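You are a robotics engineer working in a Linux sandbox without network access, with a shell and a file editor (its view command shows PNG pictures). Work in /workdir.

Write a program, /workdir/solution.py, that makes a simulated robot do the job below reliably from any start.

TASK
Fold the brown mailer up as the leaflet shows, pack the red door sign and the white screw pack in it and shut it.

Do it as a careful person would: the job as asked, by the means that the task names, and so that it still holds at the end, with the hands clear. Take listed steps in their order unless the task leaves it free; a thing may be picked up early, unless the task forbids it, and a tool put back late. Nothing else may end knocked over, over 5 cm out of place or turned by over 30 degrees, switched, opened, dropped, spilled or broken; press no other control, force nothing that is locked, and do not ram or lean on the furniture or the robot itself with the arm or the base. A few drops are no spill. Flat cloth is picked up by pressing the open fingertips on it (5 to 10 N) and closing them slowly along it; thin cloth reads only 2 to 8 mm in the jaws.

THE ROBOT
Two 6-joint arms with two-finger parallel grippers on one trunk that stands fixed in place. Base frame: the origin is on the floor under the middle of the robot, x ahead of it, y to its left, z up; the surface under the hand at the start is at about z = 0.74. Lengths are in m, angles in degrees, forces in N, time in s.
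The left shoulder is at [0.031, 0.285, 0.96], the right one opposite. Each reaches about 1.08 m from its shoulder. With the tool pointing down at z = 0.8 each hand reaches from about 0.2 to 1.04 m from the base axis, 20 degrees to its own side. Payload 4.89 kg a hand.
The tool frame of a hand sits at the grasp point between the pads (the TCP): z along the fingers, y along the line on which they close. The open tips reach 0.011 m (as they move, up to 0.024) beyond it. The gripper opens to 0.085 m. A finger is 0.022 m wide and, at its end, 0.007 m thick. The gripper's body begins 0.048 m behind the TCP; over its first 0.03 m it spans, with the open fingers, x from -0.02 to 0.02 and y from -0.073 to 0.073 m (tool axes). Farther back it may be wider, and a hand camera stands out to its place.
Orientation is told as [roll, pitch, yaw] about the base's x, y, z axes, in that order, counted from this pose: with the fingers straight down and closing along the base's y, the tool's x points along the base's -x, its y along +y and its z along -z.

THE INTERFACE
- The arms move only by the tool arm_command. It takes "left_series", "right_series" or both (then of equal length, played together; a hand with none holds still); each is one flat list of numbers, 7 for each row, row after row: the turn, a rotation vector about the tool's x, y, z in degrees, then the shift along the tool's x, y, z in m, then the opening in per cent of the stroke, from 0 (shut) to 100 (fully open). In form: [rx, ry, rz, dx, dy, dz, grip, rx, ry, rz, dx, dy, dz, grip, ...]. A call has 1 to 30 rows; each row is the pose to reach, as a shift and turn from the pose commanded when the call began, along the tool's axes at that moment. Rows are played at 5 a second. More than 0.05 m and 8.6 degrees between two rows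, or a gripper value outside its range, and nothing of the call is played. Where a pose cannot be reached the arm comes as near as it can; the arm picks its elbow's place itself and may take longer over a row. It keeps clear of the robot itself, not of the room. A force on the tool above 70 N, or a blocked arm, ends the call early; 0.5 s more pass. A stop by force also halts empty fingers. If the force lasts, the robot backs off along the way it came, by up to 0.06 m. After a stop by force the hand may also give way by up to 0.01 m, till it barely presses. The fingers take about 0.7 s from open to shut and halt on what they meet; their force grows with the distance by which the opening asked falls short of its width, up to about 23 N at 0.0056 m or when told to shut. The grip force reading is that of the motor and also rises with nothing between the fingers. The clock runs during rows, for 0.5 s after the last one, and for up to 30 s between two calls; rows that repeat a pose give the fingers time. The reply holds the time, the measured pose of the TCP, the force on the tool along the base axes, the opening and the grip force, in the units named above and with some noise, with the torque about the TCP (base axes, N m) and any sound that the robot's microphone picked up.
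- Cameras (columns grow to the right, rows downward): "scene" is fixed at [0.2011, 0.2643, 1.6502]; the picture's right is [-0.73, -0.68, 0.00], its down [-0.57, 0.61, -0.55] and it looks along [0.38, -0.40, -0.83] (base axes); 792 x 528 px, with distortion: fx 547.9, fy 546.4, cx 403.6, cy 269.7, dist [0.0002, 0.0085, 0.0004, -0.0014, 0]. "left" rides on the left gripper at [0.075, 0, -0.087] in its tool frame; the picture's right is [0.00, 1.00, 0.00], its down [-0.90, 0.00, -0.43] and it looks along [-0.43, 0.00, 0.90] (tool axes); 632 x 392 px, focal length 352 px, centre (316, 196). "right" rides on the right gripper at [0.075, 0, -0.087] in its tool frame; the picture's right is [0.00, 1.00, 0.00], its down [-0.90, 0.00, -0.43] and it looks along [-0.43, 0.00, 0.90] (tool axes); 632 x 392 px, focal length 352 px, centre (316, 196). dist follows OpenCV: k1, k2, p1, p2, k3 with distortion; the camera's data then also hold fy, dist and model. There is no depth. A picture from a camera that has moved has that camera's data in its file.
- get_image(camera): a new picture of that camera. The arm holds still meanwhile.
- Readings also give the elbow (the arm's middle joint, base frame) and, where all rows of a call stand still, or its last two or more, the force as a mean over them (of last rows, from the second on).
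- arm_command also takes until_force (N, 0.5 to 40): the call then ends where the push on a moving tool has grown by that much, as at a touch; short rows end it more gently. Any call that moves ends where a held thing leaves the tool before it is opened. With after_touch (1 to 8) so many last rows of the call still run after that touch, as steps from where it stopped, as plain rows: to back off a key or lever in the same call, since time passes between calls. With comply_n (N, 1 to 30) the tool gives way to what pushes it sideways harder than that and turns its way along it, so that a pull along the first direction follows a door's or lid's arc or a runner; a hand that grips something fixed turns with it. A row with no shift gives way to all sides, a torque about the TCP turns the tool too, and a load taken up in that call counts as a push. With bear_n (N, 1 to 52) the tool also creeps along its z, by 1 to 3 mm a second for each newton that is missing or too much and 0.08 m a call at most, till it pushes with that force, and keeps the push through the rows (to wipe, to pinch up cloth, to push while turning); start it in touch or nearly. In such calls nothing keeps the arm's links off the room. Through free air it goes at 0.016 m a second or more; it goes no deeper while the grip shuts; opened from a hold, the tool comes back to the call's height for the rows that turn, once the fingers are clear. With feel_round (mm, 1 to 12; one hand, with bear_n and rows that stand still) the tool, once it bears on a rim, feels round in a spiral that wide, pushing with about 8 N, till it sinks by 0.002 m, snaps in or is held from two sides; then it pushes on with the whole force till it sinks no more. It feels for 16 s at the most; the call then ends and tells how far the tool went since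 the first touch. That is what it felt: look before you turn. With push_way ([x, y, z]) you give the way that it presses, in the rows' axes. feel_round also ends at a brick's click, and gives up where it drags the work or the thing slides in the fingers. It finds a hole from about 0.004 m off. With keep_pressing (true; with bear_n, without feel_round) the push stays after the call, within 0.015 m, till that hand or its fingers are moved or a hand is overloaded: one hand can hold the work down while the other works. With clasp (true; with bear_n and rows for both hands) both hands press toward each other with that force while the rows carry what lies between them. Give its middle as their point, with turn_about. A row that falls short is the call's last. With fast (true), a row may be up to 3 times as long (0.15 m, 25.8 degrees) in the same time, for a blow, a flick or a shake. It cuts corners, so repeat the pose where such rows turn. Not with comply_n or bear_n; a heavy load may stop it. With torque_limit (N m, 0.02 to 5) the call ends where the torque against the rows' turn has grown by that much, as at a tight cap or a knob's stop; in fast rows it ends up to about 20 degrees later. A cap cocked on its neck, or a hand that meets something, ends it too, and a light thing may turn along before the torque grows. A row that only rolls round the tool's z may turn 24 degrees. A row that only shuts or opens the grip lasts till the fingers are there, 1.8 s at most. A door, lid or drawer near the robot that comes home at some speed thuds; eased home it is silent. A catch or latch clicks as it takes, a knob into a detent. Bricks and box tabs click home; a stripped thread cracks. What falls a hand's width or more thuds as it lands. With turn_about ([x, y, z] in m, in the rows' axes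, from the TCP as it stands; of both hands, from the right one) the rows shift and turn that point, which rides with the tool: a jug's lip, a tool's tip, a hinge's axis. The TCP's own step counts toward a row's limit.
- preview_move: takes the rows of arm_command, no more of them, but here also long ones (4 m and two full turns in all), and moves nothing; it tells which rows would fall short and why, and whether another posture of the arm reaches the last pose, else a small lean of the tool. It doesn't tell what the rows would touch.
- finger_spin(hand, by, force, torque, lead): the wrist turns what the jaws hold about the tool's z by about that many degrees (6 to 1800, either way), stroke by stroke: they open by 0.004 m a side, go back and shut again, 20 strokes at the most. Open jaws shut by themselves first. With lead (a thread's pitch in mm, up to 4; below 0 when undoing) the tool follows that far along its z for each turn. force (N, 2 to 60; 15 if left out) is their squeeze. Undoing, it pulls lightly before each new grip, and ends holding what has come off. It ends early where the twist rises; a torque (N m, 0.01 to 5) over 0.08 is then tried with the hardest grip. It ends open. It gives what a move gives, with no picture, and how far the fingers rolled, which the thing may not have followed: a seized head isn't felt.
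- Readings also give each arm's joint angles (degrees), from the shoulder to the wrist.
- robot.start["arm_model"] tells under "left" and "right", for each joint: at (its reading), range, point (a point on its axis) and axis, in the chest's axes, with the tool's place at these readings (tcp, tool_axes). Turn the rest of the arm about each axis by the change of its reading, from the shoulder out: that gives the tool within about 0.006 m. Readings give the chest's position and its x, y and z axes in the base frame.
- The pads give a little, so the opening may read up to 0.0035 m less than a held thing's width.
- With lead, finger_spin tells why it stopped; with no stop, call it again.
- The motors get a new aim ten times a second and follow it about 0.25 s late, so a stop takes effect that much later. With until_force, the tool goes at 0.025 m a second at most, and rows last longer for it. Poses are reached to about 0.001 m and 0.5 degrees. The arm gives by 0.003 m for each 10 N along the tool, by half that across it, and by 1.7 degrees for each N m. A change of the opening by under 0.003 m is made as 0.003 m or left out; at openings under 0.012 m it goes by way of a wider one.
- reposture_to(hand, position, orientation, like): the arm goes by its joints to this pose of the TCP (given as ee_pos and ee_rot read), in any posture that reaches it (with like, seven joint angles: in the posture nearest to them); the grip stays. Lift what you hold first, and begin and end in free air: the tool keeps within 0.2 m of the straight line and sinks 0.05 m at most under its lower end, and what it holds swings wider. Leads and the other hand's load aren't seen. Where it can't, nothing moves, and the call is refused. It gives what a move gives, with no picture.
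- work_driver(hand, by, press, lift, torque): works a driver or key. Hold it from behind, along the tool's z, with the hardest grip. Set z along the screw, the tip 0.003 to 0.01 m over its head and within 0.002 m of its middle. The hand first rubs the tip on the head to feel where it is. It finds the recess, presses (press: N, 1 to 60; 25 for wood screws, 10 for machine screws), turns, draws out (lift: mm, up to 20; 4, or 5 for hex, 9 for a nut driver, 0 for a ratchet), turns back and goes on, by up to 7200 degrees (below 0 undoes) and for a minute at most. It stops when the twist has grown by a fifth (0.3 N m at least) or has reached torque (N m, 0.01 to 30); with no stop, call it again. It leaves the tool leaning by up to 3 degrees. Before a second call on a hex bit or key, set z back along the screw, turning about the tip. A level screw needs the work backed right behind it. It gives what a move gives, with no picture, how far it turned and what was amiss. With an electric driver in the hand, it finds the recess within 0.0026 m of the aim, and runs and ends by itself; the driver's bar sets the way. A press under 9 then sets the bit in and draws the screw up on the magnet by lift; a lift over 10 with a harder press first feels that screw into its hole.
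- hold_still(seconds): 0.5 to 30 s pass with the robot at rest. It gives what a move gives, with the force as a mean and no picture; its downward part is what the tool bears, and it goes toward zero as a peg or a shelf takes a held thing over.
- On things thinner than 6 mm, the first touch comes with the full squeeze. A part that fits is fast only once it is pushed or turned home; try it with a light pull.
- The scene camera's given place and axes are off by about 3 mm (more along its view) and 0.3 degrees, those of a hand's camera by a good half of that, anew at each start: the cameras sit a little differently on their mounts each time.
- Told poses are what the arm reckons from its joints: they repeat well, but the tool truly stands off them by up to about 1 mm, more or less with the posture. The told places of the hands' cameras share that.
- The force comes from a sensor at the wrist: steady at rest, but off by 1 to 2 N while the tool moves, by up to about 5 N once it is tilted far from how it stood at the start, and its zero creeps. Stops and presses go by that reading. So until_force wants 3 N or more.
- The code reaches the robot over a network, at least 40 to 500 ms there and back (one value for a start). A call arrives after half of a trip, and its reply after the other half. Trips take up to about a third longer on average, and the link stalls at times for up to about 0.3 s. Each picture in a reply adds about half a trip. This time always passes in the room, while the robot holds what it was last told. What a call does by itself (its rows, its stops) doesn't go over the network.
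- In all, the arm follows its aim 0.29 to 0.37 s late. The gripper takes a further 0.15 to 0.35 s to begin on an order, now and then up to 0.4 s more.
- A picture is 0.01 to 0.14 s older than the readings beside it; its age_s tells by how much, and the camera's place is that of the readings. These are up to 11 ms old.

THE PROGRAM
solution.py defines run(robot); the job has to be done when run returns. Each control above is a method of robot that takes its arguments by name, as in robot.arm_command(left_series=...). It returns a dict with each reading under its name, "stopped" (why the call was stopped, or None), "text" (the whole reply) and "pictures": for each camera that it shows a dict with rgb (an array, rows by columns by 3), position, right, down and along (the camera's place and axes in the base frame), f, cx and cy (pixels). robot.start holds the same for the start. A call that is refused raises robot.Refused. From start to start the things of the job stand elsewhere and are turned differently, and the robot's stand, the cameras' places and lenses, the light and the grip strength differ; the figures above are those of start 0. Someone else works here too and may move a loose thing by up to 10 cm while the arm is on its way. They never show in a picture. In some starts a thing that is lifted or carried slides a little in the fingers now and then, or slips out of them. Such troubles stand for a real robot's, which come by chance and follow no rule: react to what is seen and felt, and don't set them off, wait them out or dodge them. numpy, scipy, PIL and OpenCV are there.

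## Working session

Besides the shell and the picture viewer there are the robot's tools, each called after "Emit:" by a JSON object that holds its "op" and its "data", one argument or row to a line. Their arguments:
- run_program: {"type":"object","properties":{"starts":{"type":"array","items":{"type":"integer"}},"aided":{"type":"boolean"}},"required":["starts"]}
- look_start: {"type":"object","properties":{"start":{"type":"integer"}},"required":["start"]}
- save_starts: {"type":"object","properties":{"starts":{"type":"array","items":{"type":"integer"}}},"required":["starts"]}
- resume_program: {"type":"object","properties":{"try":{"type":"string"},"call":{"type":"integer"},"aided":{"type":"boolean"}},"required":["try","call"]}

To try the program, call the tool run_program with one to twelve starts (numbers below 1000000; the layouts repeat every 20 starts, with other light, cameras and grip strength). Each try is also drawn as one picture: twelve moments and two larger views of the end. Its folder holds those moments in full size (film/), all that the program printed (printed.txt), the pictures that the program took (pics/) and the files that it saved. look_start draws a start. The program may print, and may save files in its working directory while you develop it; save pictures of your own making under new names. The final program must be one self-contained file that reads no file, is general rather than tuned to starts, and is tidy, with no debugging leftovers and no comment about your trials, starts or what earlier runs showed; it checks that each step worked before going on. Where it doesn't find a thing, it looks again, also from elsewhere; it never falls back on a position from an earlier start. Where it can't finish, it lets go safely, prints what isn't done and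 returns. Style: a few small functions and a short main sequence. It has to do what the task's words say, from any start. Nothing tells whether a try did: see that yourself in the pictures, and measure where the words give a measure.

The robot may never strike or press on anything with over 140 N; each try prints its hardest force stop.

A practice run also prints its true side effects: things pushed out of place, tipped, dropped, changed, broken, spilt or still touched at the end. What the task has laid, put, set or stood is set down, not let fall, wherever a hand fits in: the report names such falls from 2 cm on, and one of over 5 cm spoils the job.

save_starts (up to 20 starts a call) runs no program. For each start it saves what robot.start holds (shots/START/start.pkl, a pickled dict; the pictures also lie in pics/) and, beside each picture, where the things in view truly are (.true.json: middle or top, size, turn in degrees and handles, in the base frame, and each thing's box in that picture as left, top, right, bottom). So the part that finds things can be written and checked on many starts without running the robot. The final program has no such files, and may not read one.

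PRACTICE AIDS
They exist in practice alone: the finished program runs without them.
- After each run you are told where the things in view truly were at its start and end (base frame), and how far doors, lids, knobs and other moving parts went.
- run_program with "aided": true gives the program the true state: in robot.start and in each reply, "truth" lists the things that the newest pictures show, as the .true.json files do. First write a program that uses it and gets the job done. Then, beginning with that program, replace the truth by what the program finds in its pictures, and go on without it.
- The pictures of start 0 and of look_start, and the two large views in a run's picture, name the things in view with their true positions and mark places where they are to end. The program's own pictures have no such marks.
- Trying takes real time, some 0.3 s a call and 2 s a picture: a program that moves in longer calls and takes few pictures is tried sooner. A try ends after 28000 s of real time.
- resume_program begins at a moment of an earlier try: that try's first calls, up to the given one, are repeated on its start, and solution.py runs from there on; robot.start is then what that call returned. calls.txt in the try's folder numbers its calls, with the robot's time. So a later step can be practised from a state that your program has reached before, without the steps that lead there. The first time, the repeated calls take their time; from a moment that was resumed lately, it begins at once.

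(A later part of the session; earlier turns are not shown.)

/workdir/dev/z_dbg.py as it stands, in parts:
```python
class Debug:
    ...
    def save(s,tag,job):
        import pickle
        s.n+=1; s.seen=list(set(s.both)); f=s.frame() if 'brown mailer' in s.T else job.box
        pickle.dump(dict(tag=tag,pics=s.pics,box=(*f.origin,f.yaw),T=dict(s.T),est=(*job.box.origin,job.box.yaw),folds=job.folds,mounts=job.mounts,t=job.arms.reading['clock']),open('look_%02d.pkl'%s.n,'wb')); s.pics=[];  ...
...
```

Emit:
{"op": "run_program", "data": {
  "starts": [110,111,112,113,114,115,116,117,118,119]
}}

```text
start 110: the program ran to its end; ended at 684 s after 278 calls; force stops 0; side effects: none; picture: runs/063_start110/film.png
truly, at the start (base frame, m): brown mailer middle [0.466, -0.031, 0.741], turned -62.0 degrees; red door sign middle [0.6, 0.328, 0.748], turned 112.0 degrees; brown mailer inside top [0.47, -0.029, 0.743], turned -62.0 degrees; white screw pack middle [0.581, -0.335, 0.748], turned -86.0 degrees; brown mailer tuck flap middle [0.694, 0.091, 0.741], turned to -0.0 degrees (shut 90.0, open 0.0); brown mailer left lid wing middle [0.571, 0.148, 0.741], turned to 0.0 degrees (shut 90.0, open 0.0); brown mailer lid middle [0.621, 0.052, 0.741], turned to -0.0 degrees (shut 90.0, open 0.0); brown mailer right wall top middle [0.542, -0.173, 0.741], turned to 0.0 degrees (shut 90.0, open 0.0); brown mailer right inner wall middle [0.558, -0.201, 0.741], turned to 0.0 degrees (shut 90.0, open 0.0); brown mailer right outer wall middle [0.527, -0.144, 0.741], turned to -0.0 degrees (shut 90.0, open 0.0); brown mailer right front ear middle [0.447, -0.179, 0.741], turned to -0.0 degrees (shut 90.0, open 0.0); brown mailer left back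 ear middle [0.486, 0.117, 0.741], turned to 0.0 degrees (shut 90.0, open 0.0); brown mailer right back ear middle [0.6, -0.096, 0.741], turned to 0.0 degrees (shut 90.0, open 0.0); brown mailer back wall middle [0.544, 0.011, 0.741], turned to -0.0 degrees (shut 90.0, open 0.0); brown mailer right lid wing middle [0.673, -0.043, 0.741], turned to 0.0 degrees (shut 90.0, open 0.0); brown mailer front wall middle [0.389, -0.072, 0.741], turned to 0.0 degrees (shut 90.0, open 0.0)
truly, at the end (base frame, m): brown mailer left wall top middle [0.532, 0.075, 0.801], turned to 81.7 degrees (shut 90.0, open 0.0); brown mailer right wall top middle [0.535, -0.115, 0.801], turned to 84.0 degrees (shut 90.0, open 0.0); brown mailer left lid wing middle [0.532, 0.065, 0.777], turned to 94.3 degrees (shut 90.0, open 0.0); brown mailer left outer wall middle [0.532, 0.078, 0.771], turned to 89.6 degrees (shut 90.0, open 0.0); brown mailer right lid wing middle [0.535, -0.105, 0.777], turned to 95.0 degrees (shut 90.0, open 0.0); brown mailer right outer wall middle [0.535, -0.119, 0.771], turned to 89.6 degrees (shut 90.0, open 0.0); brown mailer left inner wall middle [0.532, 0.071, 0.772], turned to 97.5 degrees (shut 90.0, open 0.0); brown mailer right inner wall middle [0.535, -0.112, 0.772], turned to 95.3 degrees (shut 90.0, open 0.0); brown mailer lid middle [0.534, -0.02, 0.798], turned to 91.0 degrees (shut 90.0, open 0.0); brown mailer back wall middle [0.592, -0.019, 0.771], turned to 91.3 degrees (shut 90.0, open 0.0); brown mailer front wall middle [0.474, -0.021, 0.771], turned to 89.1 degrees (shut 90.0, open 0.0); brown mailer tuck flap middle [0.477, -0.021, 0.77], turned to 88.6 degrees (shut 90.0, open 0.0)
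truly, parts that move: brown mailer tuck flap turns from 90 (shut) to 0 (open) degrees: -0 at the start, -0 to 114.4 on the way, 88.6 at the end; brown mailer left lid wing turns from 90 (shut) to 0 (open) degrees: 0 at the start, 0 to 160.2 on the way, 94.3 at the end; brown mailer lid turns from 90 (shut) to 0 (open) degrees: -0 at the start, -48.1 to 91 on the way, 91 at the end; brown mailer right wall top turns from 90 (shut) to 0 (open) degrees: 0 at the start, -1.2 to 84.7 on the way, 84 at the end; brown mailer right inner wall turns from 90 (shut) to 0 (open) degrees: 0 at the start, 0 to 124.2 on the way, 95.3 at the end; brown mailer right outer wall turns from 90 (shut) to 0 (open) degrees: -0 at the start, -0.1 to 90.4 on the way, 89.6 at the end; brown mailer right front ear turns from 90 (shut) to 0 (open) degrees: -0 at the start, -27.9 to 149.8 on the way, 89.5 at the end; brown mailer left back ear turns from 90 (shut) to 0 (open) degrees: 0 at the start, -12.4 to 146.3 on the way, 89.5 at the end

start 111: the program ran to its end; ended at 745 s after 282 calls; force stops 0; side effects: none; picture: runs/063_start111/film.png
truly, at the start (base frame, m): brown mailer middle [0.541, -0.008, 0.741], turned -139.0 degrees; red door sign middle [0.551, 0.286, 0.748], turned 137.0 degrees; brown mailer inside top [0.544, -0.011, 0.743], turned -139.0 degrees; white screw pack middle [0.565, -0.359, 0.748], turned -81.0 degrees; brown mailer tuck flap middle [0.709, -0.204, 0.741], turned to -0.0 degrees (shut 90.0, open 0.0); brown mailer right lid wing middle [0.573, -0.212, 0.741], turned to 0.0 degrees (shut 90.0, open 0.0); brown mailer lid middle [0.655, -0.141, 0.741], turned to -0.0 degrees (shut 90.0, open 0.0); brown mailer right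 back ear middle [0.506, -0.153, 0.741], turned to 0.0 degrees (shut 90.0, open 0.0); brown mailer left lid wing middle [0.738, -0.071, 0.741], turned to 0.0 degrees (shut 90.0, open 0.0); brown mailer back wall middle [0.599, -0.075, 0.741], turned to -0.0 degrees (shut 90.0, open 0.0); brown mailer left inner wall middle [0.688, 0.118, 0.741], turned to 0.0 degrees (shut 90.0, open 0.0); brown mailer left front ear middle [0.576, 0.137, 0.741], turned to -0.0 degrees (shut 90.0, open 0.0); orange t-shirt middle [0.697, -0.64, 0.775], its own corners (two of the hem, then the upper outer ends) [[0.616, -0.635, 0.742], [0.692, -0.617, 0.741], [0.713, -0.738, 0.741], [0.636, -0.567, 0.743]], the middle of its top edge [0.789, -0.693, 0.742], 17% lying open; brown mailer left wall top middle [0.663, 0.097, 0.741], turned to 0.0 degrees (shut 90.0, open 0.0); brown mailer left outer wall middle [0.638, 0.076, 0.741], turned to -0.0 degrees (shut 90.0, open 0.0); brown mailer left back ear middle [0.69, 0.005, 0.741], turned to 0.0 degrees (shut 90.0, open 0.0)
truly, at the end (base frame, m): brown mailer left wall top middle [0.536, 0.048, 0.801], turned to 83.5 degrees (shut 90.0, open 0.0); brown mailer right wall top middle [0.538, -0.142, 0.801], turned to 81.7 degrees (shut 90.0, open 0.0); brown mailer left lid wing middle [0.536, 0.038, 0.777], turned to 95.3 degrees (shut 90.0, open 0.0); brown mailer right lid wing middle [0.538, -0.132, 0.777], turned to 96.0 degrees (shut 90.0, open 0.0); brown mailer left outer wall middle [0.536, 0.051, 0.771], turned to 89.6 degrees (shut 90.0, open 0.0); brown mailer right outer wall middle [0.538, -0.146, 0.771], turned to 89.6 degrees (shut 90.0, open 0.0); brown mailer left inner wall middle [0.536, 0.044, 0.772], turned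 to 95.8 degrees (shut 90.0, open 0.0); brown mailer right inner wall middle [0.538, -0.138, 0.772], turned to 97.5 degrees (shut 90.0, open 0.0); brown mailer lid middle [0.537, -0.047, 0.798], turned to 91.2 degrees (shut 90.0, open 0.0); brown mailer back wall middle [0.595, -0.046, 0.771], turned to 91.1 degrees (shut 90.0, open 0.0); brown mailer front wall middle [0.477, -0.048, 0.771], turned to 89.3 degrees (shut 90.0, open 0.0); brown mailer tuck flap middle [0.48, -0.048, 0.77], turned to 88.4 degrees (shut 90.0, open 0.0)
truly, parts that move: brown mailer tuck flap turns from 90 (shut) to 0 (open) degrees: -0 at the start, -0 to 118.9 on the way, 88.4 at the end; brown mailer right lid wing turns from 90 (shut) to 0 (open) degrees: 0 at the start, 0 to 162.5 on the way, 96 at the end; brown mailer lid turns from 90 (shut) to 0 (open) degrees: -0 at the start, -47.7 to 91.2 on the way, 91.2 at the end; brown mailer right back ear turns from 90 (shut) to 0 (open) degrees: 0 at the start, -12.4 to 148 on the way, 89.5 at the end; brown mailer left lid wing turns from 90 (shut) to 0 (open) degrees: 0 at the start, 0 to 161.3 on the way, 95.3 at the end; brown mailer back wall turns from 90 (shut) to 0 (open) degrees: -0 at the start, -0 to 141.9 on the way, 91.1 at the end; brown mailer left inner wall turns from 90 (shut) to 0 (open) degrees: 0 at the start, 0 to 134.1 on the way, 95.8 at the end; brown mailer left front ear turns from 90 (shut) to 0 (open) degrees: -0 at the start, -24.7 to 147.1 on the way, 89.5 at the end

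start 112: the program ran to its end; ended at 716 s after 279 calls; force stops 0; side effects: none; picture: runs/063_start112/film.png
truly, at the start (base frame, m): brown mailer middle [0.46, -0.028, 0.741], turned -112.0 degrees; red door sign middle [0.495, 0.401, 0.748], turned 50.0 degrees; brown mailer inside top [0.464, -0.03, 0.743], turned -112.0 degrees; white screw pack middle [0.53, -0.288, 0.748], turned -61.0 degrees; brown mailer left inner wall middle [0.533, 0.151, 0.741], turned to 0.0 degrees (shut 90.0, open 0.0); brown mailer left wall top middle [0.521, 0.121, 0.741], turned to 0.0 degrees (shut 90.0, open 0.0); brown mailer right back ear middle [0.495, -0.173, 0.741], turned to 0.0 degrees (shut 90.0, open 0.0); brown mailer right lid wing middle [0.582, -0.196, 0.741], turned to 0.0 degrees (shut 90.0, open 0.0); brown mailer left outer wall middle [0.508, 0.09, 0.741], turned to -0.0 degrees (shut 90.0, open 0.0); brown mailer right wall top middle [0.399, -0.177, 0.741], turned to 0.0 degrees (shut 90.0, open 0.0); brown mailer right inner wall middle [0.387, -0.207, 0.741], turned to 0.0 degrees (shut 90.0, open 0.0); brown mailer right outer wall middle [0.411, -0.147, 0.741], turned to -0.0 degrees (shut 90.0, open 0.0); brown mailer left front ear middle [0.425, 0.117, 0.741], turned to -0.0 degrees (shut 90.0, open 0.0); brown mailer left back ear middle [0.587, 0.051, 0.741], turned to 0.0 degrees (shut 90.0, open 0.0); brown mailer back wall middle [0.542, -0.062, 0.741], turned to -0.0 degrees (shut 90.0, open 0.0); brown mailer lid middle [0.622, -0.095, 0.741], turned to -0.0 degrees (shut 90.0, open 0.0)
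truly, at the end (base frame, m): brown mailer right wall top middle [0.533, -0.05, 0.801], turned to 82.2 degrees (shut 90.0, open 0.0); brown mailer left wall top middle [0.535, 0.14, 0.8], turned to 91.9 degrees (shut 90.0, open 0.0); brown mailer left lid wing middle [0.535, 0.13, 0.777], turned to 94.4 degrees (shut 90.0, open 0.0); brown mailer right lid wing middle [0.533, -0.04, 0.776], turned to 94.8 degrees (shut 90.0, open 0.0); brown mailer left outer wall middle [0.535, 0.144, 0.771], turned to 89.5 degrees (shut 90.0, open 0.0); brown mailer right outer wall middle [0.533, -0.053, 0.771], turned to 89.6 degrees (shut 90.0, open 0.0); brown mailer right inner wall middle [0.533, -0.046, 0.772], turned to 97.0 degrees (shut 90.0, open 0.0); brown mailer left inner wall middle [0.535, 0.136, 0.771], turned to 87.5 degrees (shut 90.0, open 0.0); brown mailer lid middle [0.534, 0.045, 0.798], turned to 91.0 degrees (shut 90.0, open 0.0); brown mailer back wall middle [0.592, 0.044, 0.771], turned to 91.3 degrees (shut 90.0, open 0.0); brown mailer front wall middle [0.474, 0.046, 0.771], turned to 89.1 degrees (shut 90.0, open 0.0); brown mailer tuck flap middle [0.477, 0.046, 0.77], turned to 88.6 degrees (shut 90.0, open 0.0); mailer leaflet middle [0.934, -0.082, 0.873], turned -86.0 degrees
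truly, parts that move: brown mailer left inner wall turns from 90 (shut) to 0 (open) degrees: 0 at the start, 0 to 133.7 on the way, 87.5 at the end; brown mailer left wall top turns from 90 (shut) to 0 (open) degrees: 0 at the start, -1.2 to 92.4 on the way, 91.9 at the end; brown mailer right back ear turns from 90 (shut) to 0 (open) degrees: 0 at the start, -12.1 to 145.5 on the way, 89.5 at the end; brown mailer right lid wing turns from 90 (shut) to 0 (open) degrees: 0 at the start, 0 to 160.8 on the way, 94.8 at the end; brown mailer left outer wall turns from 90 (shut) to 0 (open) degrees: -0 at the start, -0.1 to 90.5 on the way, 89.5 at the end; brown mailer right wall top turns from 90 (shut) to 0 (open) degrees: 0 at the start, -1.2 to 82.5 on the way, 82.2 at the end; brown mailer right inner wall turns from 90 (shut) to 0 (open) degrees: 0 at the start, 0 to 123.4 on the way, 97 at the end; brown mailer right outer wall turns from 90 (shut) to 0 (open) degrees: -0 at the start, -0.1 to 90.5 on the way, 89.6 at the end

start 113: the program ran to its end; ended at 767 s after 295 calls; force stops 0; side effects: none; picture: runs/063_start113/film.png
truly, at the start (base frame, m): brown mailer middle [0.388, -0.05, 0.741], turned -49.0 degrees; red door sign middle [0.448, 0.252, 0.748], turned 172.0 degrees; brown mailer inside top [0.391, -0.048, 0.743], turned -49.0 degrees; white screw pack middle [0.492, -0.394, 0.748], turned -89.0 degrees; brown mailer tuck flap middle [0.584, 0.118, 0.741], turned to -0.0 degrees (shut 90.0, open 0.0); brown mailer lid middle [0.521, 0.064, 0.741], turned to -0.0 degrees (shut 90.0, open 0.0); brown mailer left lid wing middle [0.451, 0.147, 0.741], turned to 0.0 degrees (shut 90.0, open 0.0); brown mailer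 right lid wing middle [0.593, -0.018, 0.741], turned to 0.0 degrees (shut 90.0, open 0.0); brown mailer back wall middle [0.455, 0.007, 0.741], turned to -0.0 degrees (shut 90.0, open 0.0); brown mailer left back ear middle [0.375, 0.098, 0.741], turned to 0.0 degrees (shut 90.0, open 0.0); brown mailer right back ear middle [0.533, -0.085, 0.741], turned to 0.0 degrees (shut 90.0, open 0.0); brown mailer right inner wall middle [0.514, -0.197, 0.741], turned to 0.0 degrees (shut 90.0, open 0.0); orange t-shirt middle [0.597, -0.69, 0.775], its own corners (two of the hem, then the upper outer ends) [[0.516, -0.685, 0.742], [0.592, -0.667, 0.741], [0.613, -0.788, 0.741], [0.536, -0.617, 0.743]], the middle of its top edge [0.689, -0.743, 0.742], 17% lying open; brown mailer right wall top middle [0.493, -0.172, 0.741], turned to 0.0 degrees (shut 90.0, open 0.0); brown mailer right front ear middle [0.401, -0.199, 0.741], turned to -0.0 degrees (shut 90.0, open 0.0); brown mailer right outer wall middle [0.471, -0.147, 0.741], turned to -0.0 degrees (shut 90.0, open 0.0)
truly, at the end (base frame, m): brown mailer left wall top middle [0.531, 0.024, 0.801], turned to 83.4 degrees (shut 90.0, open 0.0); brown mailer right wall top middle [0.532, -0.166, 0.801], turned to 82.5 degrees (shut 90.0, open 0.0); brown mailer left lid wing middle [0.531, 0.014, 0.777], turned to 94.9 degrees (shut 90.0, open 0.0); brown mailer right lid wing middle [0.532, -0.156, 0.776], turned to 94.5 degrees (shut 90.0, open 0.0); brown mailer left outer wall middle [0.531, 0.028, 0.771], turned to 89.6 degrees (shut 90.0, open 0.0); brown mailer right outer wall middle [0.532, -0.169, 0.771], turned to 89.6 degrees (shut 90.0, open 0.0); brown mailer left inner wall middle [0.531, 0.021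, 0.772], turned to 95.8 degrees (shut 90.0, open 0.0); brown mailer right inner wall middle [0.532, -0.162, 0.772], turned to 96.7 degrees (shut 90.0, open 0.0); brown mailer lid middle [0.532, -0.071, 0.798], turned to 91.2 degrees (shut 90.0, open 0.0); brown mailer back wall middle [0.59, -0.07, 0.771], turned to 91.1 degrees (shut 90.0, open 0.0); brown mailer front wall middle [0.472, -0.071, 0.771], turned to 89.2 degrees (shut 90.0, open 0.0); brown mailer tuck flap middle [0.475, -0.071, 0.77], turned to 88.3 degrees (shut 90.0, open 0.0); mailer leaflet middle [0.892, -0.161, 0.873], turned -82.0 degrees
truly, parts that move: brown mailer tuck flap turns from 90 (shut) to 0 (open) degrees: -0 at the start, -0 to 118.1 on the way, 88.3 at the end; brown mailer lid turns from 90 (shut) to 0 (open) degrees: -0 at the start, -47.6 to 91.3 on the way, 91.2 at the end; brown mailer left lid wing turns from 90 (shut) to 0 (open) degrees: 0 at the start, 0 to 160.9 on the way, 94.9 at the end; brown mailer right lid wing turns from 90 (shut) to 0 (open) degrees: 0 at the start, 0 to 160.2 on the way, 94.5 at the end; brown mailer back wall turns from 90 (shut) to 0 (open) degrees: -0 at the start, -0 to 141.8 on the way, 91.1 at the end; brown mailer left back ear turns from 90 (shut) to 0 (open) degrees: 0 at the start, -12.2 to 147.5 on the way, 89.5 at the end; brown mailer right back ear turns from 90 (shut) to 0 (open) degrees: 0 at the start, -12.2 to 145.9 on the way, 89.5 at the end; brown mailer right inner wall turns from 90 (shut) to 0 (open) degrees: 0 at the start, 0 to 125.1 on the way, 96.7 at the end

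start 114: the program ran to its end; ended at 662 s after 281 calls; force stops 0; side effects: none; picture: runs/063_start114/film.png
truly, at the start (base frame, m): brown mailer middle [0.446, 0.034, 0.741], turned -32.0 degrees; red door sign middle [0.483, 0.395, 0.748], turned 6.0 degrees; brown mailer inside top [0.448, 0.037, 0.743], turned -32.0 degrees; white screw pack middle [0.547, -0.236, 0.748], turned -70.0 degrees; brown mailer tuck flap middle [0.584, 0.253, 0.741], turned to -0.0 degrees (shut 90.0, open 0.0); brown mailer left lid wing middle [0.448, 0.241, 0.741], turned to 0.0 degrees (shut 90.0, open 0.0); brown mailer lid middle [0.54, 0.182, 0.741], turned to -0.0 degrees (shut 90.0, open 0.0); brown mailer left back ear middle [0.39, 0.172, 0.741], turned to 0.0 degrees (shut 90.0, open 0.0); brown mailer back wall middle [0.494, 0.109, 0.741], turned to -0.0 degrees (shut 90.0, open 0.0); brown mailer right lid wing middle [0.632, 0.125, 0.741], turned to 0.0 degrees (shut 90.0, open 0.0); brown mailer right inner wall middle [0.61, -0.069, 0.741], turned to 0.0 degrees (shut 90.0, open 0.0); brown mailer right wall top middle [0.582, -0.052, 0.741], turned to 0.0 degrees (shut 90.0, open 0.0); brown mailer right front ear middle [0.502, -0.105, 0.741], turned to -0.0 degrees (shut 90.0, open 0.0); mailer leaflet middle [0.899, -0.017, 0.873], turned -78.0 degrees; brown mailer right outer wall middle [0.554, -0.035, 0.741], turned to -0.0 degrees (shut 90.0, open 0.0); brown mailer right back ear middle [0.595, 0.043, 0.741], turned to 0.0 degrees (shut 90.0, open 0.0)
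truly, at the end (base frame, m): brown mailer left wall top middle [0.531, 0.178, 0.801], turned to 83.4 degrees (shut 90.0, open 0.0); brown mailer right wall top middle [0.529, -0.012, 0.801], turned to 82.6 degrees (shut 90.0, open 0.0); brown mailer left lid wing middle [0.531, 0.169, 0.776], turned to 93.4 degrees (shut 90.0, open 0.0); brown mailer right lid wing middle [0.529, -0.002, 0.776], turned to 94.0 degrees (shut 90.0, open 0.0); brown mailer left outer wall middle [0.531, 0.182, 0.771], turned to 89.6 degrees (shut 90.0, open 0.0); brown mailer right outer wall middle [0.529, -0.015, 0.771], turned to 89.6 degrees (shut 90.0, open 0.0); brown mailer left inner wall middle [0.531, 0.175, 0.772], turned to 95.8 degrees (shut 90.0, open 0.0); brown mailer right inner wall middle [0.529, -0.008, 0.772], turned to 96.7 degrees (shut 90.0, open 0.0); brown mailer lid middle [0.531, 0.083, 0.798], turned to 91.1 degrees (shut 90.0, open 0.0); brown mailer back wall middle [0.589, 0.083, 0.771], turned to 91.2 degrees (shut 90.0, open 0.0); brown mailer front wall middle [0.471, 0.084, 0.771], turned to 89.2 degrees (shut 90.0, open 0.0); brown mailer tuck flap middle [0.474, 0.084, 0.77], turned to 88.5 degrees (shut 90.0, open 0.0); mailer leaflet middle [0.899, -0.017, 0.873], turned -78.0 degrees
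truly, parts that move: brown mailer tuck flap turns from 90 (shut) to 0 (open) degrees: -0 at the start, -0 to 116.5 on the way, 88.5 at the end; brown mailer left lid wing turns from 90 (shut) to 0 (open) degrees: 0 at the start, 0 to 158.8 on the way, 93.4 at the end; brown mailer lid turns from 90 (shut) to 0 (open) degrees: -0 at the start, -48.5 to 91.1 on the way, 91.1 at the end; brown mailer left back ear turns from 90 (shut) to 0 (open) degrees: 0 at the start, -12 to 145.7 on the way, 89.5 at the end; brown mailer back wall turns from 90 (shut) to 0 (open) degrees: -0 at the start, -0 to 141.7 on the way, 91.2 at the end; brown mailer right lid wing turns from 90 (shut) to 0 (open) degrees: 0 at the start, 0 to 159.7 on the way, 94 at the end; brown mailer right inner wall turns from 90 (shut) to 0 (open) degrees: 0 at the start, 0 to 123.4 on the way, 96.7 at the end; brown mailer right wall top turns from 90 (shut) to 0 (open) degrees: 0 at the start, -1.2 to 83.4 on the way, 82.6 at the end

start 115: the program ran to its end; ended at 772 s after 284 calls; force stops 0; side effects: none; picture: runs/063_start115/film.png
truly, at the start (base frame, m): brown mailer middle [0.382, -0.105, 0.741], turned -100.0 degrees; red door sign middle [0.451, 0.269, 0.748], turned 24.0 degrees; brown mailer inside top [0.386, -0.105, 0.743], turned -100.0 degrees; white screw pack middle [0.451, -0.409, 0.748], turned -67.0 degrees; brown mailer right lid wing middle [0.536, -0.243, 0.741], turned to 0.0 degrees (shut 90.0, open 0.0); orange t-shirt middle [0.597, -0.74, 0.775], its own corners (two of the hem, then the upper outer ends) [[0.517, -0.735, 0.742], [0.592, -0.717, 0.741], [0.614, -0.838, 0.741], [0.537, -0.667, 0.743]], the middle of its top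 edge [0.689, -0.792, 0.742], 17% lying open; brown mailer left lid wing middle [0.575, -0.029, 0.741], turned to 0.0 degrees (shut 90.0, open 0.0); brown mailer right back ear middle [0.446, -0.239, 0.741], turned to 0.0 degrees (shut 90.0, open 0.0); brown mailer left back ear middle [0.489, -0.001, 0.741], turned to 0.0 degrees (shut 90.0, open 0.0); brown mailer right inner wall middle [0.347, -0.295, 0.741], turned to 0.0 degrees (shut 90.0, open 0.0); brown mailer left inner wall middle [0.416, 0.085, 0.741], turned to 0.0 degrees (shut 90.0, open 0.0); brown mailer right wall top middle [0.353, -0.263, 0.741], turned to 0.0 degrees (shut 90.0, open 0.0); brown mailer left wall top middle [0.411, 0.054, 0.741], turned to 0.0 degrees (shut 90.0, open 0.0); brown mailer tuck flap middle [0.636, -0.151, 0.741], turned to -0.0 degrees (shut 90.0, open 0.0); brown mailer right outer wall middle [0.359, -0.231, 0.741], turned to -0.0 degrees (shut 90.0, open 0.0); brown mailer left outer wall middle [0.405, 0.021, 0.741], turned to -0.0 degrees (shut 90.0, open 0.0)
truly, at the end (base frame, m): brown mailer right wall top middle [0.526, -0.173, 0.801], turned to 83.1 degrees (shut 90.0, open 0.0); brown mailer left wall top middle [0.524, 0.018, 0.801], turned to 81.6 degrees (shut 90.0, open 0.0); brown mailer right lid wing middle [0.526, -0.163, 0.776], turned to 94.8 degrees (shut 90.0, open 0.0); brown mailer right outer wall middle [0.526, -0.176, 0.771], turned to 89.6 degrees (shut 90.0, open 0.0); brown mailer left lid wing middle [0.524, 0.008, 0.776], turned to 93.8 degrees (shut 90.0, open 0.0); brown mailer right inner wall middle [0.526, -0.169, 0.772], turned to 96.2 degrees (shut 90.0, open 0.0); brown mailer left outer wall middle [0.524, 0.021, 0.771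], turned to 89.6 degrees (shut 90.0, open 0.0); brown mailer left inner wall middle [0.524, 0.014, 0.772], turned to 97.6 degrees (shut 90.0, open 0.0); brown mailer lid middle [0.526, -0.078, 0.798], turned to 91.0 degrees (shut 90.0, open 0.0); brown mailer back wall middle [0.584, -0.077, 0.771], turned to 91.3 degrees (shut 90.0, open 0.0); brown mailer front wall middle [0.466, -0.078, 0.771], turned to 89.1 degrees (shut 90.0, open 0.0); brown mailer tuck flap middle [0.469, -0.078, 0.77], turned to 88.6 degrees (shut 90.0, open 0.0); mailer leaflet middle [0.858, -0.188, 0.873], turned -99.0 degrees
truly, parts that move: brown mailer right lid wing turns from 90 (shut) to 0 (open) degrees: 0 at the start, 0 to 160.5 on the way, 94.8 at the end; brown mailer left lid wing turns from 90 (shut) to 0 (open) degrees: 0 at the start, 0 to 158.7 on the way, 93.8 at the end; brown mailer right back ear turns from 90 (shut) to 0 (open) degrees: 0 at the start, -12.6 to 146.5 on the way, 89.5 at the end; brown mailer left back ear turns from 90 (shut) to 0 (open) degrees: 0 at the start, -12.6 to 145.1 on the way, 89.5 at the end; brown mailer right inner wall turns from 90 (shut) to 0 (open) degrees: 0 at the start, 0 to 126.1 on the way, 96.2 at the end; brown mailer left inner wall turns from 90 (shut) to 0 (open) degrees: 0 at the start, 0 to 136.2 on the way, 97.6 at the end; brown mailer right wall top turns from 90 (shut) to 0 (open) degrees: 0 at the start, -1.1 to 83.6 on the way, 83.1 at the end; brown mailer left wall top turns from 90 (shut) to 0 (open) degrees: 0 at the start, -1.2 to 82.1 on the way, 81.6 at the end
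pack the screw pack: the screw pack is not in the fingers

start 116: the program ran to its end; ended at 710 s after 283 calls; force stops 0; side effects: none; picture: runs/063_start116/film.png
truly, at the start (base frame, m): brown mailer middle [0.481, -0.008, 0.741], turned -102.0 degrees; red door sign middle [0.483, 0.35, 0.748], turned -62.0 degrees; brown mailer inside top [0.485, -0.009, 0.743], turned -102.0 degrees; white screw pack middle [0.547, -0.22, 0.748], turned -97.0 degrees; brown mailer right back ear middle [0.542, -0.145, 0.741], turned to 0.0 degrees (shut 90.0, open 0.0); brown mailer right lid wing middle [0.632, -0.151, 0.741], turned to 0.0 degrees (shut 90.0, open 0.0); brown mailer right outer wall middle [0.455, -0.133, 0.741], turned to -0.0 degrees (shut 90.0, open 0.0); brown mailer right wall top middle [0.448, -0.166, 0.741], turned to 0.0 degrees (shut 90.0, open 0.0); brown mailer right inner wall middle [0.441, -0.197, 0.741], turned to 0.0 degrees (shut 90.0, open 0.0); brown mailer lid middle [0.653, -0.045, 0.741], turned to -0.0 degrees (shut 90.0, open 0.0); brown mailer back wall middle [0.568, -0.027, 0.741], turned to -0.0 degrees (shut 90.0, open 0.0); brown mailer tuck flap middle [0.735, -0.062, 0.741], turned to -0.0 degrees (shut 90.0, open 0.0); brown mailer right front ear middle [0.371, -0.108, 0.741], turned to -0.0 degrees (shut 90.0, open 0.0); brown mailer left inner wall middle [0.522, 0.181, 0.741], turned to 0.0 degrees (shut 90.0, open 0.0); brown mailer left lid wing middle [0.677, 0.061, 0.741], turned to 0.0 degrees (shut 90.0, open 0.0); brown mailer front wall middle [0.395, 0.01, 0.741], turned to 0.0 degrees (shut 90.0, open 0.0)
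truly, at the end (base frame, m): brown mailer right wall top middle [0.538, -0.073, 0.801], turned to 89.8 degrees (shut 90.0, open 0.0); brown mailer left wall top middle [0.54, 0.117, 0.801], turned to 83.3 degrees (shut 90.0, open 0.0); brown mailer right lid wing middle [0.539, -0.063, 0.777], turned to 95.5 degrees (shut 90.0, open 0.0); brown mailer left lid wing middle [0.54, 0.107, 0.777], turned to 94.6 degrees (shut 90.0, open 0.0); brown mailer right outer wall middle [0.538, -0.077, 0.771], turned to 89.5 degrees (shut 90.0, open 0.0); brown mailer left outer wall middle [0.54, 0.121, 0.771], turned to 89.6 degrees (shut 90.0, open 0.0); brown mailer left inner wall middle [0.54, 0.113, 0.772], turned to 96.0 degrees (shut 90.0, open 0.0); brown mailer right inner wall middle [0.538, -0.069, 0.772], turned to 89.5 degrees (shut 90.0, open 0.0); brown mailer lid middle [0.539, 0.022, 0.798], turned to 91.1 degrees (shut 90.0, open 0.0); brown mailer back wall middle [0.597, 0.022, 0.771], turned to 91.2 degrees (shut 90.0, open 0.0); brown mailer front wall middle [0.48, 0.022, 0.771], turned to 89.2 degrees (shut 90.0, open 0.0); brown mailer tuck flap middle [0.483, 0.022, 0.77], turned to 88.4 degrees (shut 90.0, open 0.0); mailer leaflet middle [0.896, 0.066, 0.873], turned -93.0 degrees
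truly, parts that move: brown mailer right back ear turns from 90 (shut) to 0 (open) degrees: 0 at the start, -13.1 to 146.2 on the way, 89.5 at the end; brown mailer right lid wing turns from 90 (shut) to 0 (open) degrees: 0 at the start, 0 to 161.9 on the way, 95.5 at the end; brown mailer right outer wall turns from 90 (shut) to 0 (open) degrees: -0 at the start, -0.1 to 90.5 on the way, 89.5 at the end; brown mailer right wall top turns from 90 (shut) to 0 (open) degrees: 0 at the start, -1.3 to 90.4 on the way, 89.8 at the end; brown mailer right inner wall turns from 90 (shut) to 0 (open) degrees: 0 at the start, 0 to 123.9 on the way, 89.5 at the end; brown mailer lid turns from 90 (shut) to 0 (open) degrees: -0 at the start, -48.4 to 91.1 on the way, 91.1 at the end; brown mailer back wall turns from 90 (shut) to 0 (open) degrees: -0 at the start, -0 to 142.3 on the way, 91.2 at the end; brown mailer tuck flap turns from 90 (shut) to 0 (open) degrees: -0 at the start, -0 to 122 on the way, 88.4 at the end

start 117: the program ran to its end; ended at 718 s after 285 calls; force stops 0; side effects: none; picture: runs/063_start117/film.png
truly, at the start (base frame, m): brown mailer middle [0.494, 0.092, 0.741], turned -115.0 degrees; red door sign middle [0.533, 0.383, 0.748], turned 13.0 degrees; brown mailer inside top [0.497, 0.09, 0.743], turned -115.0 degrees; white screw pack middle [0.5, -0.236, 0.748], turned -74.0 degrees; brown mailer right back ear middle [0.522, -0.055, 0.741], turned to 0.0 degrees (shut 90.0, open 0.0); brown mailer right lid wing middle [0.608, -0.081, 0.741], turned to 0.0 degrees (shut 90.0, open 0.0); brown mailer left inner wall middle [0.575, 0.267, 0.741], turned to 0.0 degrees (shut 90.0, open 0.0); brown mailer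 right wall top middle [0.426, -0.054, 0.741], turned to 0.0 degrees (shut 90.0, open 0.0); brown mailer right outer wall middle [0.44, -0.024, 0.741], turned to -0.0 degrees (shut 90.0, open 0.0); brown mailer right inner wall middle [0.413, -0.084, 0.741], turned to 0.0 degrees (shut 90.0, open 0.0); brown mailer lid middle [0.653, 0.018, 0.741], turned to -0.0 degrees (shut 90.0, open 0.0); brown mailer back wall middle [0.574, 0.054, 0.741], turned to -0.0 degrees (shut 90.0, open 0.0); brown mailer left wall top middle [0.561, 0.238, 0.741], turned to 0.0 degrees (shut 90.0, open 0.0); brown mailer tuck flap middle [0.729, -0.017, 0.741], turned to -0.0 degrees (shut 90.0, open 0.0); brown mailer left outer wall middle [0.547, 0.208, 0.741], turned to -0.0 degrees (shut 90.0, open 0.0); brown mailer left back ear middle [0.624, 0.165, 0.741], turned to 0.0 degrees (shut 90.0, open 0.0)
truly, at the end (base frame, m): brown mailer left wall top middle [0.534, 0.171, 0.801], turned to 83.9 degrees (shut 90.0, open 0.0); brown mailer right wall top middle [0.533, -0.02, 0.801], turned to 85.7 degrees (shut 90.0, open 0.0); brown mailer left lid wing middle [0.534, 0.16, 0.777], turned to 95.1 degrees (shut 90.0, open 0.0); brown mailer right lid wing middle [0.533, -0.009, 0.777], turned to 96.0 degrees (shut 90.0, open 0.0); brown mailer left outer wall middle [0.534, 0.174, 0.771], turned to 89.6 degrees (shut 90.0, open 0.0); brown mailer right outer wall middle [0.533, -0.023, 0.771], turned to 89.5 degrees (shut 90.0, open 0.0); brown mailer left inner wall middle [0.534, 0.167, 0.772], turned to 95.3 degrees (shut 90.0, open 0.0); brown mailer right inner wall middle [0.533, -0.016, 0.772], turned to 93.6 degrees (shut 90.0, open 0.0); brown mailer lid middle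 [0.534, 0.075, 0.798], turned to 91.0 degrees (shut 90.0, open 0.0); brown mailer back wall middle [0.592, 0.075, 0.771], turned to 91.3 degrees (shut 90.0, open 0.0); brown mailer front wall middle [0.474, 0.076, 0.771], turned to 89.1 degrees (shut 90.0, open 0.0); brown mailer tuck flap middle [0.477, 0.076, 0.77], turned to 88.6 degrees (shut 90.0, open 0.0)
truly, parts that move: brown mailer right back ear turns from 90 (shut) to 0 (open) degrees: 0 at the start, -13 to 150.2 on the way, 89.5 at the end; brown mailer right lid wing turns from 90 (shut) to 0 (open) degrees: 0 at the start, 0 to 163.4 on the way, 96 at the end; brown mailer left inner wall turns from 90 (shut) to 0 (open) degrees: 0 at the start, 0 to 134.7 on the way, 95.3 at the end; brown mailer right wall top turns from 90 (shut) to 0 (open) degrees: 0 at the start, -1.3 to 86.4 on the way, 85.7 at the end; brown mailer right outer wall turns from 90 (shut) to 0 (open) degrees: -0 at the start, -0.1 to 90.5 on the way, 89.5 at the end; brown mailer right inner wall turns from 90 (shut) to 0 (open) degrees: 0 at the start, 0 to 124.4 on the way, 93.6 at the end; brown mailer lid turns from 90 (shut) to 0 (open) degrees: -0 at the start, -45.3 to 91 on the way, 91 at the end; brown mailer back wall turns from 90 (shut) to 0 (open) degrees: -0 at the start, -0 to 142.2 on the way, 91.3 at the end
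pack the door sign: the door sign is not in the fingers

start 118: the program ran to its end; ended at 658 s after 284 calls; force stops 0; side effects: none; picture: runs/063_start118/film.png
truly, at the start (base frame, m): brown mailer middle [0.502, -0.056, 0.741], turned -79.0 degrees; red door sign middle [0.586, 0.223, 0.748], turned 40.0 degrees; brown mailer inside top [0.505, -0.056, 0.743], turned -79.0 degrees; white screw pack middle [0.566, -0.458, 0.748], turned -104.0 degrees; brown mailer right inner wall middle [0.537, -0.246, 0.741], turned to 0.0 degrees (shut 90.0, open 0.0); brown mailer right wall top middle [0.531, -0.214, 0.741], turned to 0.0 degrees (shut 90.0, open 0.0); brown mailer left lid wing middle [0.655, 0.083, 0.741], turned to 0.0 degrees (shut 90.0, open 0.0); brown mailer left back ear middle [0.565, 0.079, 0.741], turned to 0.0 degrees (shut 90.0, open 0.0); brown mailer right back ear middle [0.609, -0.159, 0.741], turned to 0.0 degrees (shut 90.0, open 0.0); brown mailer right outer wall middle [0.525, -0.182, 0.741], turned to -0.0 degrees (shut 90.0, open 0.0); brown mailer left wall top middle [0.472, 0.102, 0.741], turned to 0.0 degrees (shut 90.0, open 0.0); brown mailer left inner wall middle [0.466, 0.134, 0.741], turned to 0.0 degrees (shut 90.0, open 0.0); brown mailer left outer wall middle [0.478, 0.07, 0.741], turned to -0.0 degrees (shut 90.0, open 0.0); brown mailer right lid wing middle [0.695, -0.131, 0.741], turned to 0.0 degrees (shut 90.0, open 0.0); brown mailer lid middle [0.674, -0.024, 0.741], turned to -0.0 degrees (shut 90.0, open 0.0); brown mailer right front ear middle [0.438, -0.191, 0.741], turned to -0.0 degrees (shut 90.0, open 0.0)
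truly, at the end (base frame, m): brown mailer left wall top middle [0.534, -0.005, 0.801], turned to 80.8 degrees (shut 90.0, open 0.0); brown mailer right wall top middle [0.538, -0.196, 0.801], turned to 86.2 degrees (shut 90.0, open 0.0); brown mailer left lid wing middle [0.535, -0.015, 0.777], turned to 94.9 degrees (shut 90.0, open 0.0); brown mailer right lid wing middle [0.538, -0.185, 0.777], turned to 95.5 degrees (shut 90.0, open 0.0); brown mailer left outer wall middle [0.534, -0.002, 0.771], turned to 89.6 degrees (shut 90.0, open 0.0); brown mailer right outer wall middle [0.538, -0.199, 0.771], turned to 89.5 degrees (shut 90.0, open 0.0); brown mailer left inner wall middle [0.535, -0.009, 0.773], turned to 98.4 degrees (shut 90.0, open 0.0); brown mailer right inner wall middle [0.538, -0.192, 0.772], turned to 93.1 degrees (shut 90.0, open 0.0); brown mailer lid middle [0.536, -0.101, 0.798], turned to 91.0 degrees (shut 90.0, open 0.0); brown mailer back wall middle [0.595, -0.099, 0.771], turned to 91.2 degrees (shut 90.0, open 0.0); brown mailer front wall middle [0.477, -0.102, 0.771], turned to 89.2 degrees (shut 90.0, open 0.0); brown mailer tuck flap middle [0.48, -0.102, 0.77], turned to 88.6 degrees (shut 90.0, open 0.0); mailer leaflet middle [0.929, -0.248, 0.873], turned -79.0 degrees
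truly, parts that move: brown mailer right inner wall turns from 90 (shut) to 0 (open) degrees: 0 at the start, 0 to 123.4 on the way, 93.1 at the end; brown mailer right wall top turns from 90 (shut) to 0 (open) degrees: 0 at the start, -1.2 to 86.8 on the way, 86.2 at the end; brown mailer left lid wing turns from 90 (shut) to 0 (open) degrees: 0 at the start, 0 to 161.3 on the way, 94.9 at the end; brown mailer left back ear turns from 90 (shut) to 0 (open) degrees: 0 at the start, -12.8 to 147.3 on the way, 89.5 at the end; brown mailer right back ear turns from 90 (shut) to 0 (open) degrees: 0 at the start, -12.8 to 149.5 on the way, 89.5 at the end; brown mailer right outer wall turns from 90 (shut) to 0 (open) degrees: -0 at the start, -0.1 to 90.5 on the way, 89.5 at the end; brown mailer left wall top turns from 90 (shut) to 0 (open) degrees: 0 at the start, -1.2 to 82.3 on the way, 80.8 at the end; brown mailer left inner wall turns from 90 (shut) to 0 (open) degrees: 0 at the start, 0 to 135 on the way, 98.4 at the end

start 119: the program ran to its end; ended at 779 s after 300 calls; force stops 0; side effects: none; picture: runs/063_start119/film.png
truly, at the start (base frame, m): brown mailer middle [0.49, -0.183, 0.741], turned -73.0 degrees; red door sign middle [0.493, 0.182, 0.748], turned -110.0 degrees; brown mailer inside top [0.494, -0.182, 0.743], turned -73.0 degrees; white screw pack middle [0.522, -0.468, 0.748], turned -121.0 degrees; brown mailer right inner wall middle [0.547, -0.368, 0.741], turned to 0.0 degrees (shut 90.0, open 0.0); brown mailer left back ear middle [0.538, -0.042, 0.741], turned to 0.0 degrees (shut 90.0, open 0.0); brown mailer right wall top middle [0.538, -0.337, 0.741], turned to 0.0 degrees (shut 90.0,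 open 0.0); brown mailer left lid wing middle [0.627, -0.027, 0.741], turned to 0.0 degrees (shut 90.0, open 0.0); brown mailer right front ear middle [0.443, -0.325, 0.741], turned to -0.0 degrees (shut 90.0, open 0.0); brown mailer left inner wall middle [0.433, 0.001, 0.741], turned to 0.0 degrees (shut 90.0, open 0.0); brown mailer left wall top middle [0.443, -0.029, 0.741], turned to 0.0 degrees (shut 90.0, open 0.0); brown mailer right outer wall middle [0.528, -0.305, 0.741], turned to -0.0 degrees (shut 90.0, open 0.0); brown mailer left outer wall middle [0.452, -0.061, 0.741], turned to -0.0 degrees (shut 90.0, open 0.0); orange t-shirt middle [0.647, -0.74, 0.775], its own corners (two of the hem, then the upper outer ends) [[0.567, -0.735, 0.742], [0.642, -0.717, 0.741], [0.664, -0.838, 0.741], [0.587, -0.667, 0.743]], the middle of its top edge [0.739, -0.792, 0.742], 17% lying open; brown mailer right back ear middle [0.609, -0.273, 0.741], turned to 0.0 degrees (shut 90.0, open 0.0); brown mailer lid middle [0.658, -0.131, 0.741], turned to -0.0 degrees (shut 90.0, open 0.0)
truly, at the end (base frame, m): brown mailer left wall top middle [0.532, -0.007, 0.801], turned to 81.6 degrees (shut 90.0, open 0.0); brown mailer right wall top middle [0.533, -0.197, 0.801], turned to 89.3 degrees (shut 90.0, open 0.0); brown mailer left lid wing middle [0.532, -0.016, 0.777], turned to 94.1 degrees (shut 90.0, open 0.0); brown mailer right lid wing middle [0.533, -0.187, 0.776], turned to 94.6 degrees (shut 90.0, open 0.0); brown mailer left outer wall middle [0.532, -0.003, 0.771], turned to 89.6 degrees (shut 90.0, open 0.0); brown mailer right outer wall middle [0.533, -0.2, 0.771], turned to 89.5 degrees (shut 90.0, open 0.0); brown mailer left inner wall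 middle [0.532, -0.011, 0.772], turned to 97.7 degrees (shut 90.0, open 0.0); brown mailer right inner wall middle [0.533, -0.193, 0.772], turned to 90.0 degrees (shut 90.0, open 0.0); brown mailer lid middle [0.533, -0.102, 0.798], turned to 91.1 degrees (shut 90.0, open 0.0); brown mailer back wall middle [0.591, -0.102, 0.771], turned to 91.2 degrees (shut 90.0, open 0.0); brown mailer front wall middle [0.473, -0.102, 0.771], turned to 89.2 degrees (shut 90.0, open 0.0); brown mailer tuck flap middle [0.476, -0.102, 0.77], turned to 88.5 degrees (shut 90.0, open 0.0); mailer leaflet middle [0.878, -0.207, 0.873], turned -97.0 degrees
truly, parts that move: brown mailer right inner wall turns from 90 (shut) to 0 (open) degrees: 0 at the start, 0 to 123.2 on the way, 90 at the end; brown mailer left back ear turns from 90 (shut) to 0 (open) degrees: 0 at the start, -12.5 to 147.2 on the way, 89.5 at the end; brown mailer right wall top turns from 90 (shut) to 0 (open) degrees: 0 at the start, -1.2 to 90.1 on the way, 89.3 at the end; brown mailer left lid wing turns from 90 (shut) to 0 (open) degrees: 0 at the start, 0 to 159.7 on the way, 94.1 at the end; brown mailer right front ear turns from 90 (shut) to 0 (open) degrees: -0 at the start, -27.9 to 150.5 on the way, 89.5 at the end; brown mailer left inner wall turns from 90 (shut) to 0 (open) degrees: 0 at the start, 0 to 135.2 on the way, 97.7 at the end; brown mailer left wall top turns from 90 (shut) to 0 (open) degrees: 0 at the start, -1.2 to 82.5 on the way, 81.6 at the end; brown mailer right outer wall turns from 90 (shut) to 0 (open) degrees: -0 at the start, -0.1 to 90.5 on the way, 89.5 at the end
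pack the screw pack: the screw pack is not in the fingers
```

```bash
cd /workdir/runs; python3 - <<'E'
from PIL import Image, ImageDraw
import glob
im=Image.new('RGB',(320*5,260*4))
for i,s in enumerate(range(110,120)):
    fs=sorted(glob.glob('063_start%d/pics/*_right.png'%s))
    for k,f in enumerate(fs[-2:]):
        t=Image.open(f).crop((312,40,632,300)); ImageDraw.Draw(t).text((4,4),str(s),fill='yellow')
        im.paste(t,((i%5)*320,((i//5)*2+k)*260))
im.save('/workdir/dev/two.png')
E
for s in 115 117 119; do echo $s; tail -75 063_start$s/calls.txt | awk '{printf "%s:%s:%s ", $1,$2,substr($4,1,1)}'; echo; ls 063_start$s/pics/*.png | tail -14 | xargs -n1 basename | tr '\n' ' '; echo; done
```

```text
115
210:557.2:a 211:559.3:a 212:563.6:a 213:565.7:a 214:569.1:a 215:576.0:h 216:579.7:a 217:581.8:a 218:586.1:a 219:586.5:g 220:587.2:g 221:593.1:a 222:597.0:a 223:599.7:a 224:606.8:a 225:609.9:a 226:610.3:g 227:612.5:a 228:614.8:a 229:617.1:a 230:620.2:a 231:624.3:a 232:624.7:g 233:625.3:g 234:631.9:a 235:633.8:a 236:636.5:a 237:639.4:a 238:640.8:h 239:642.1:a 240:643.4:a 241:644.6:a 242:645.9:a 243:647.2:a 244:649.9:a 245:652.4:a 246:654.4:a 247:658.5:a 248:658.9:g 249:659.5:g 250:667.7:a 251:671.6:a 252:674.5:a 253:676.8:a 254:679.1:a 255:681.3:a 256:683.6:a 257:686.9:a 258:687.3:g 259:688.0:g 260:694.5:a 261:698.4:a 262:701.1:a 263:708.2:a 264:708.6:g 265:710.8:a 266:713.2:a 267:715.4:a 268:718.7:a 269:722.0:a 270:722.5:g 271:723.1:g 272:731.1:a 273:733.4:a 274:738.8:a 275:746.5:a 276:748.8:a 277:752.3:a 278:755.8:a 279:761.7:h 280:764.0:a 281:766.0:a 282:771.1:a 283:771.5:g 284:772.1:g 
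263_right.png 265_left.png 271_left.png 278_right.png 279_left.png 295_right.png 296_left.png 305_right.png 306_left.png 312_right.png 318_right.png 319_left.png 333_right.png 334_left.png 
117
211:523.0:a 212:524.8:a 213:528.8:a 214:531.4:a 215:534.6:a 216:541.3:h 217:544.8:a 218:546.6:a 219:551.4:a 220:551.6:g 221:552.0:g 222:558.2:a 223:561.8:a 224:564.5:a 225:566.5:a 226:568.5:a 227:570.5:a 228:572.6:a 229:575.5:a 230:575.7:g 231:576.0:g 232:581.3:a 233:584.9:a 234:587.5:a 235:594.3:a 236:597.1:a 237:597.4:g 238:599.2:a 239:601.2:a 240:603.2:a 241:606.0:a 242:609.9:a 243:610.1:g 244:610.4:g 245:617.0:a 246:618.6:a 247:621.0:a 248:623.6:a 249:624.8:h 250:625.8:a 251:626.8:a 252:627.8:a 253:628.8:a 254:629.8:a 255:632.2:a 256:634.4:a 257:636.2:a 258:640.0:a 259:640.3:g 260:640.6:g 261:647.9:a 262:651.5:a 263:653.9:a 264:660.5:a 265:660.7:g 266:662.5:a 267:664.7:a 268:666.7:a 269:669.7:a 270:672.7:a 271:672.9:g 272:673.3:g 273:681.1:a 274:683.1:a 275:687.3:a 276:694.9:a 277:696.9:a 278:700.1:a 279:703.4:a 280:709.1:h 281:711.9:a 282:713.7:a 283:717.7:a 284:717.9:g 285:718.3:g 
262_right.png 263_left.png 273_right.png 274_left.png 281_left.png 287_right.png 288_left.png 304_right.png 305_left.png 311_right.png 317_right.png 318_left.png 331_right.png 332_left.png 
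119
226:578.9:a 227:582.2:a 228:589.0:h 229:592.5:a 230:594.4:a 231:598.5:a 232:598.7:g 233:599.1:g 234:605.2:a 235:609.0:a 236:611.7:a 237:618.6:a 238:620.7:a 239:620.9:g 240:622.9:a 241:625.0:a 242:627.1:a 243:630.0:a 244:633.9:a 245:634.1:g 246:634.5:g 247:640.7:a 248:642.5:a 249:645.2:a 250:647.9:a 251:649.1:h 252:650.2:a 253:651.3:a 254:652.4:a 255:653.5:a 256:654.6:a 257:655.8:a 258:658.3:a 259:660.6:a 260:662.5:a 261:666.5:a 262:666.7:g 263:667.1:g 264:675.1:a 265:678.7:a 266:681.2:a 267:683.5:a 268:689.3:a 269:691.4:a 270:693.5:a 271:695.5:a 272:697.5:a 273:700.4:a 274:700.7:g 275:701.0:g 276:707.7:a 277:711.5:a 278:714.0:a 279:720.7:a 280:721.0:g 281:722.9:a 282:725.1:a 283:727.3:a 284:730.4:a 285:733.5:a 286:733.8:g 287:734.1:g 288:741.8:a 289:743.9:a 290:748.2:a 291:756.0:a 292:758.1:a 293:761.4:a 294:764.7:a 295:770.5:h 296:772.6:a 297:774.5:a 298:778.4:a 299:778.6:g 300:779.0:g 
274_right.png 275_left.png 282_left.png 288_right.png 289_left.png 306_right.png 307_left.png 319_right.png 320_left.png 326_right.png 332_right.png 333_left.png 346_right.png 347_left.png 
```

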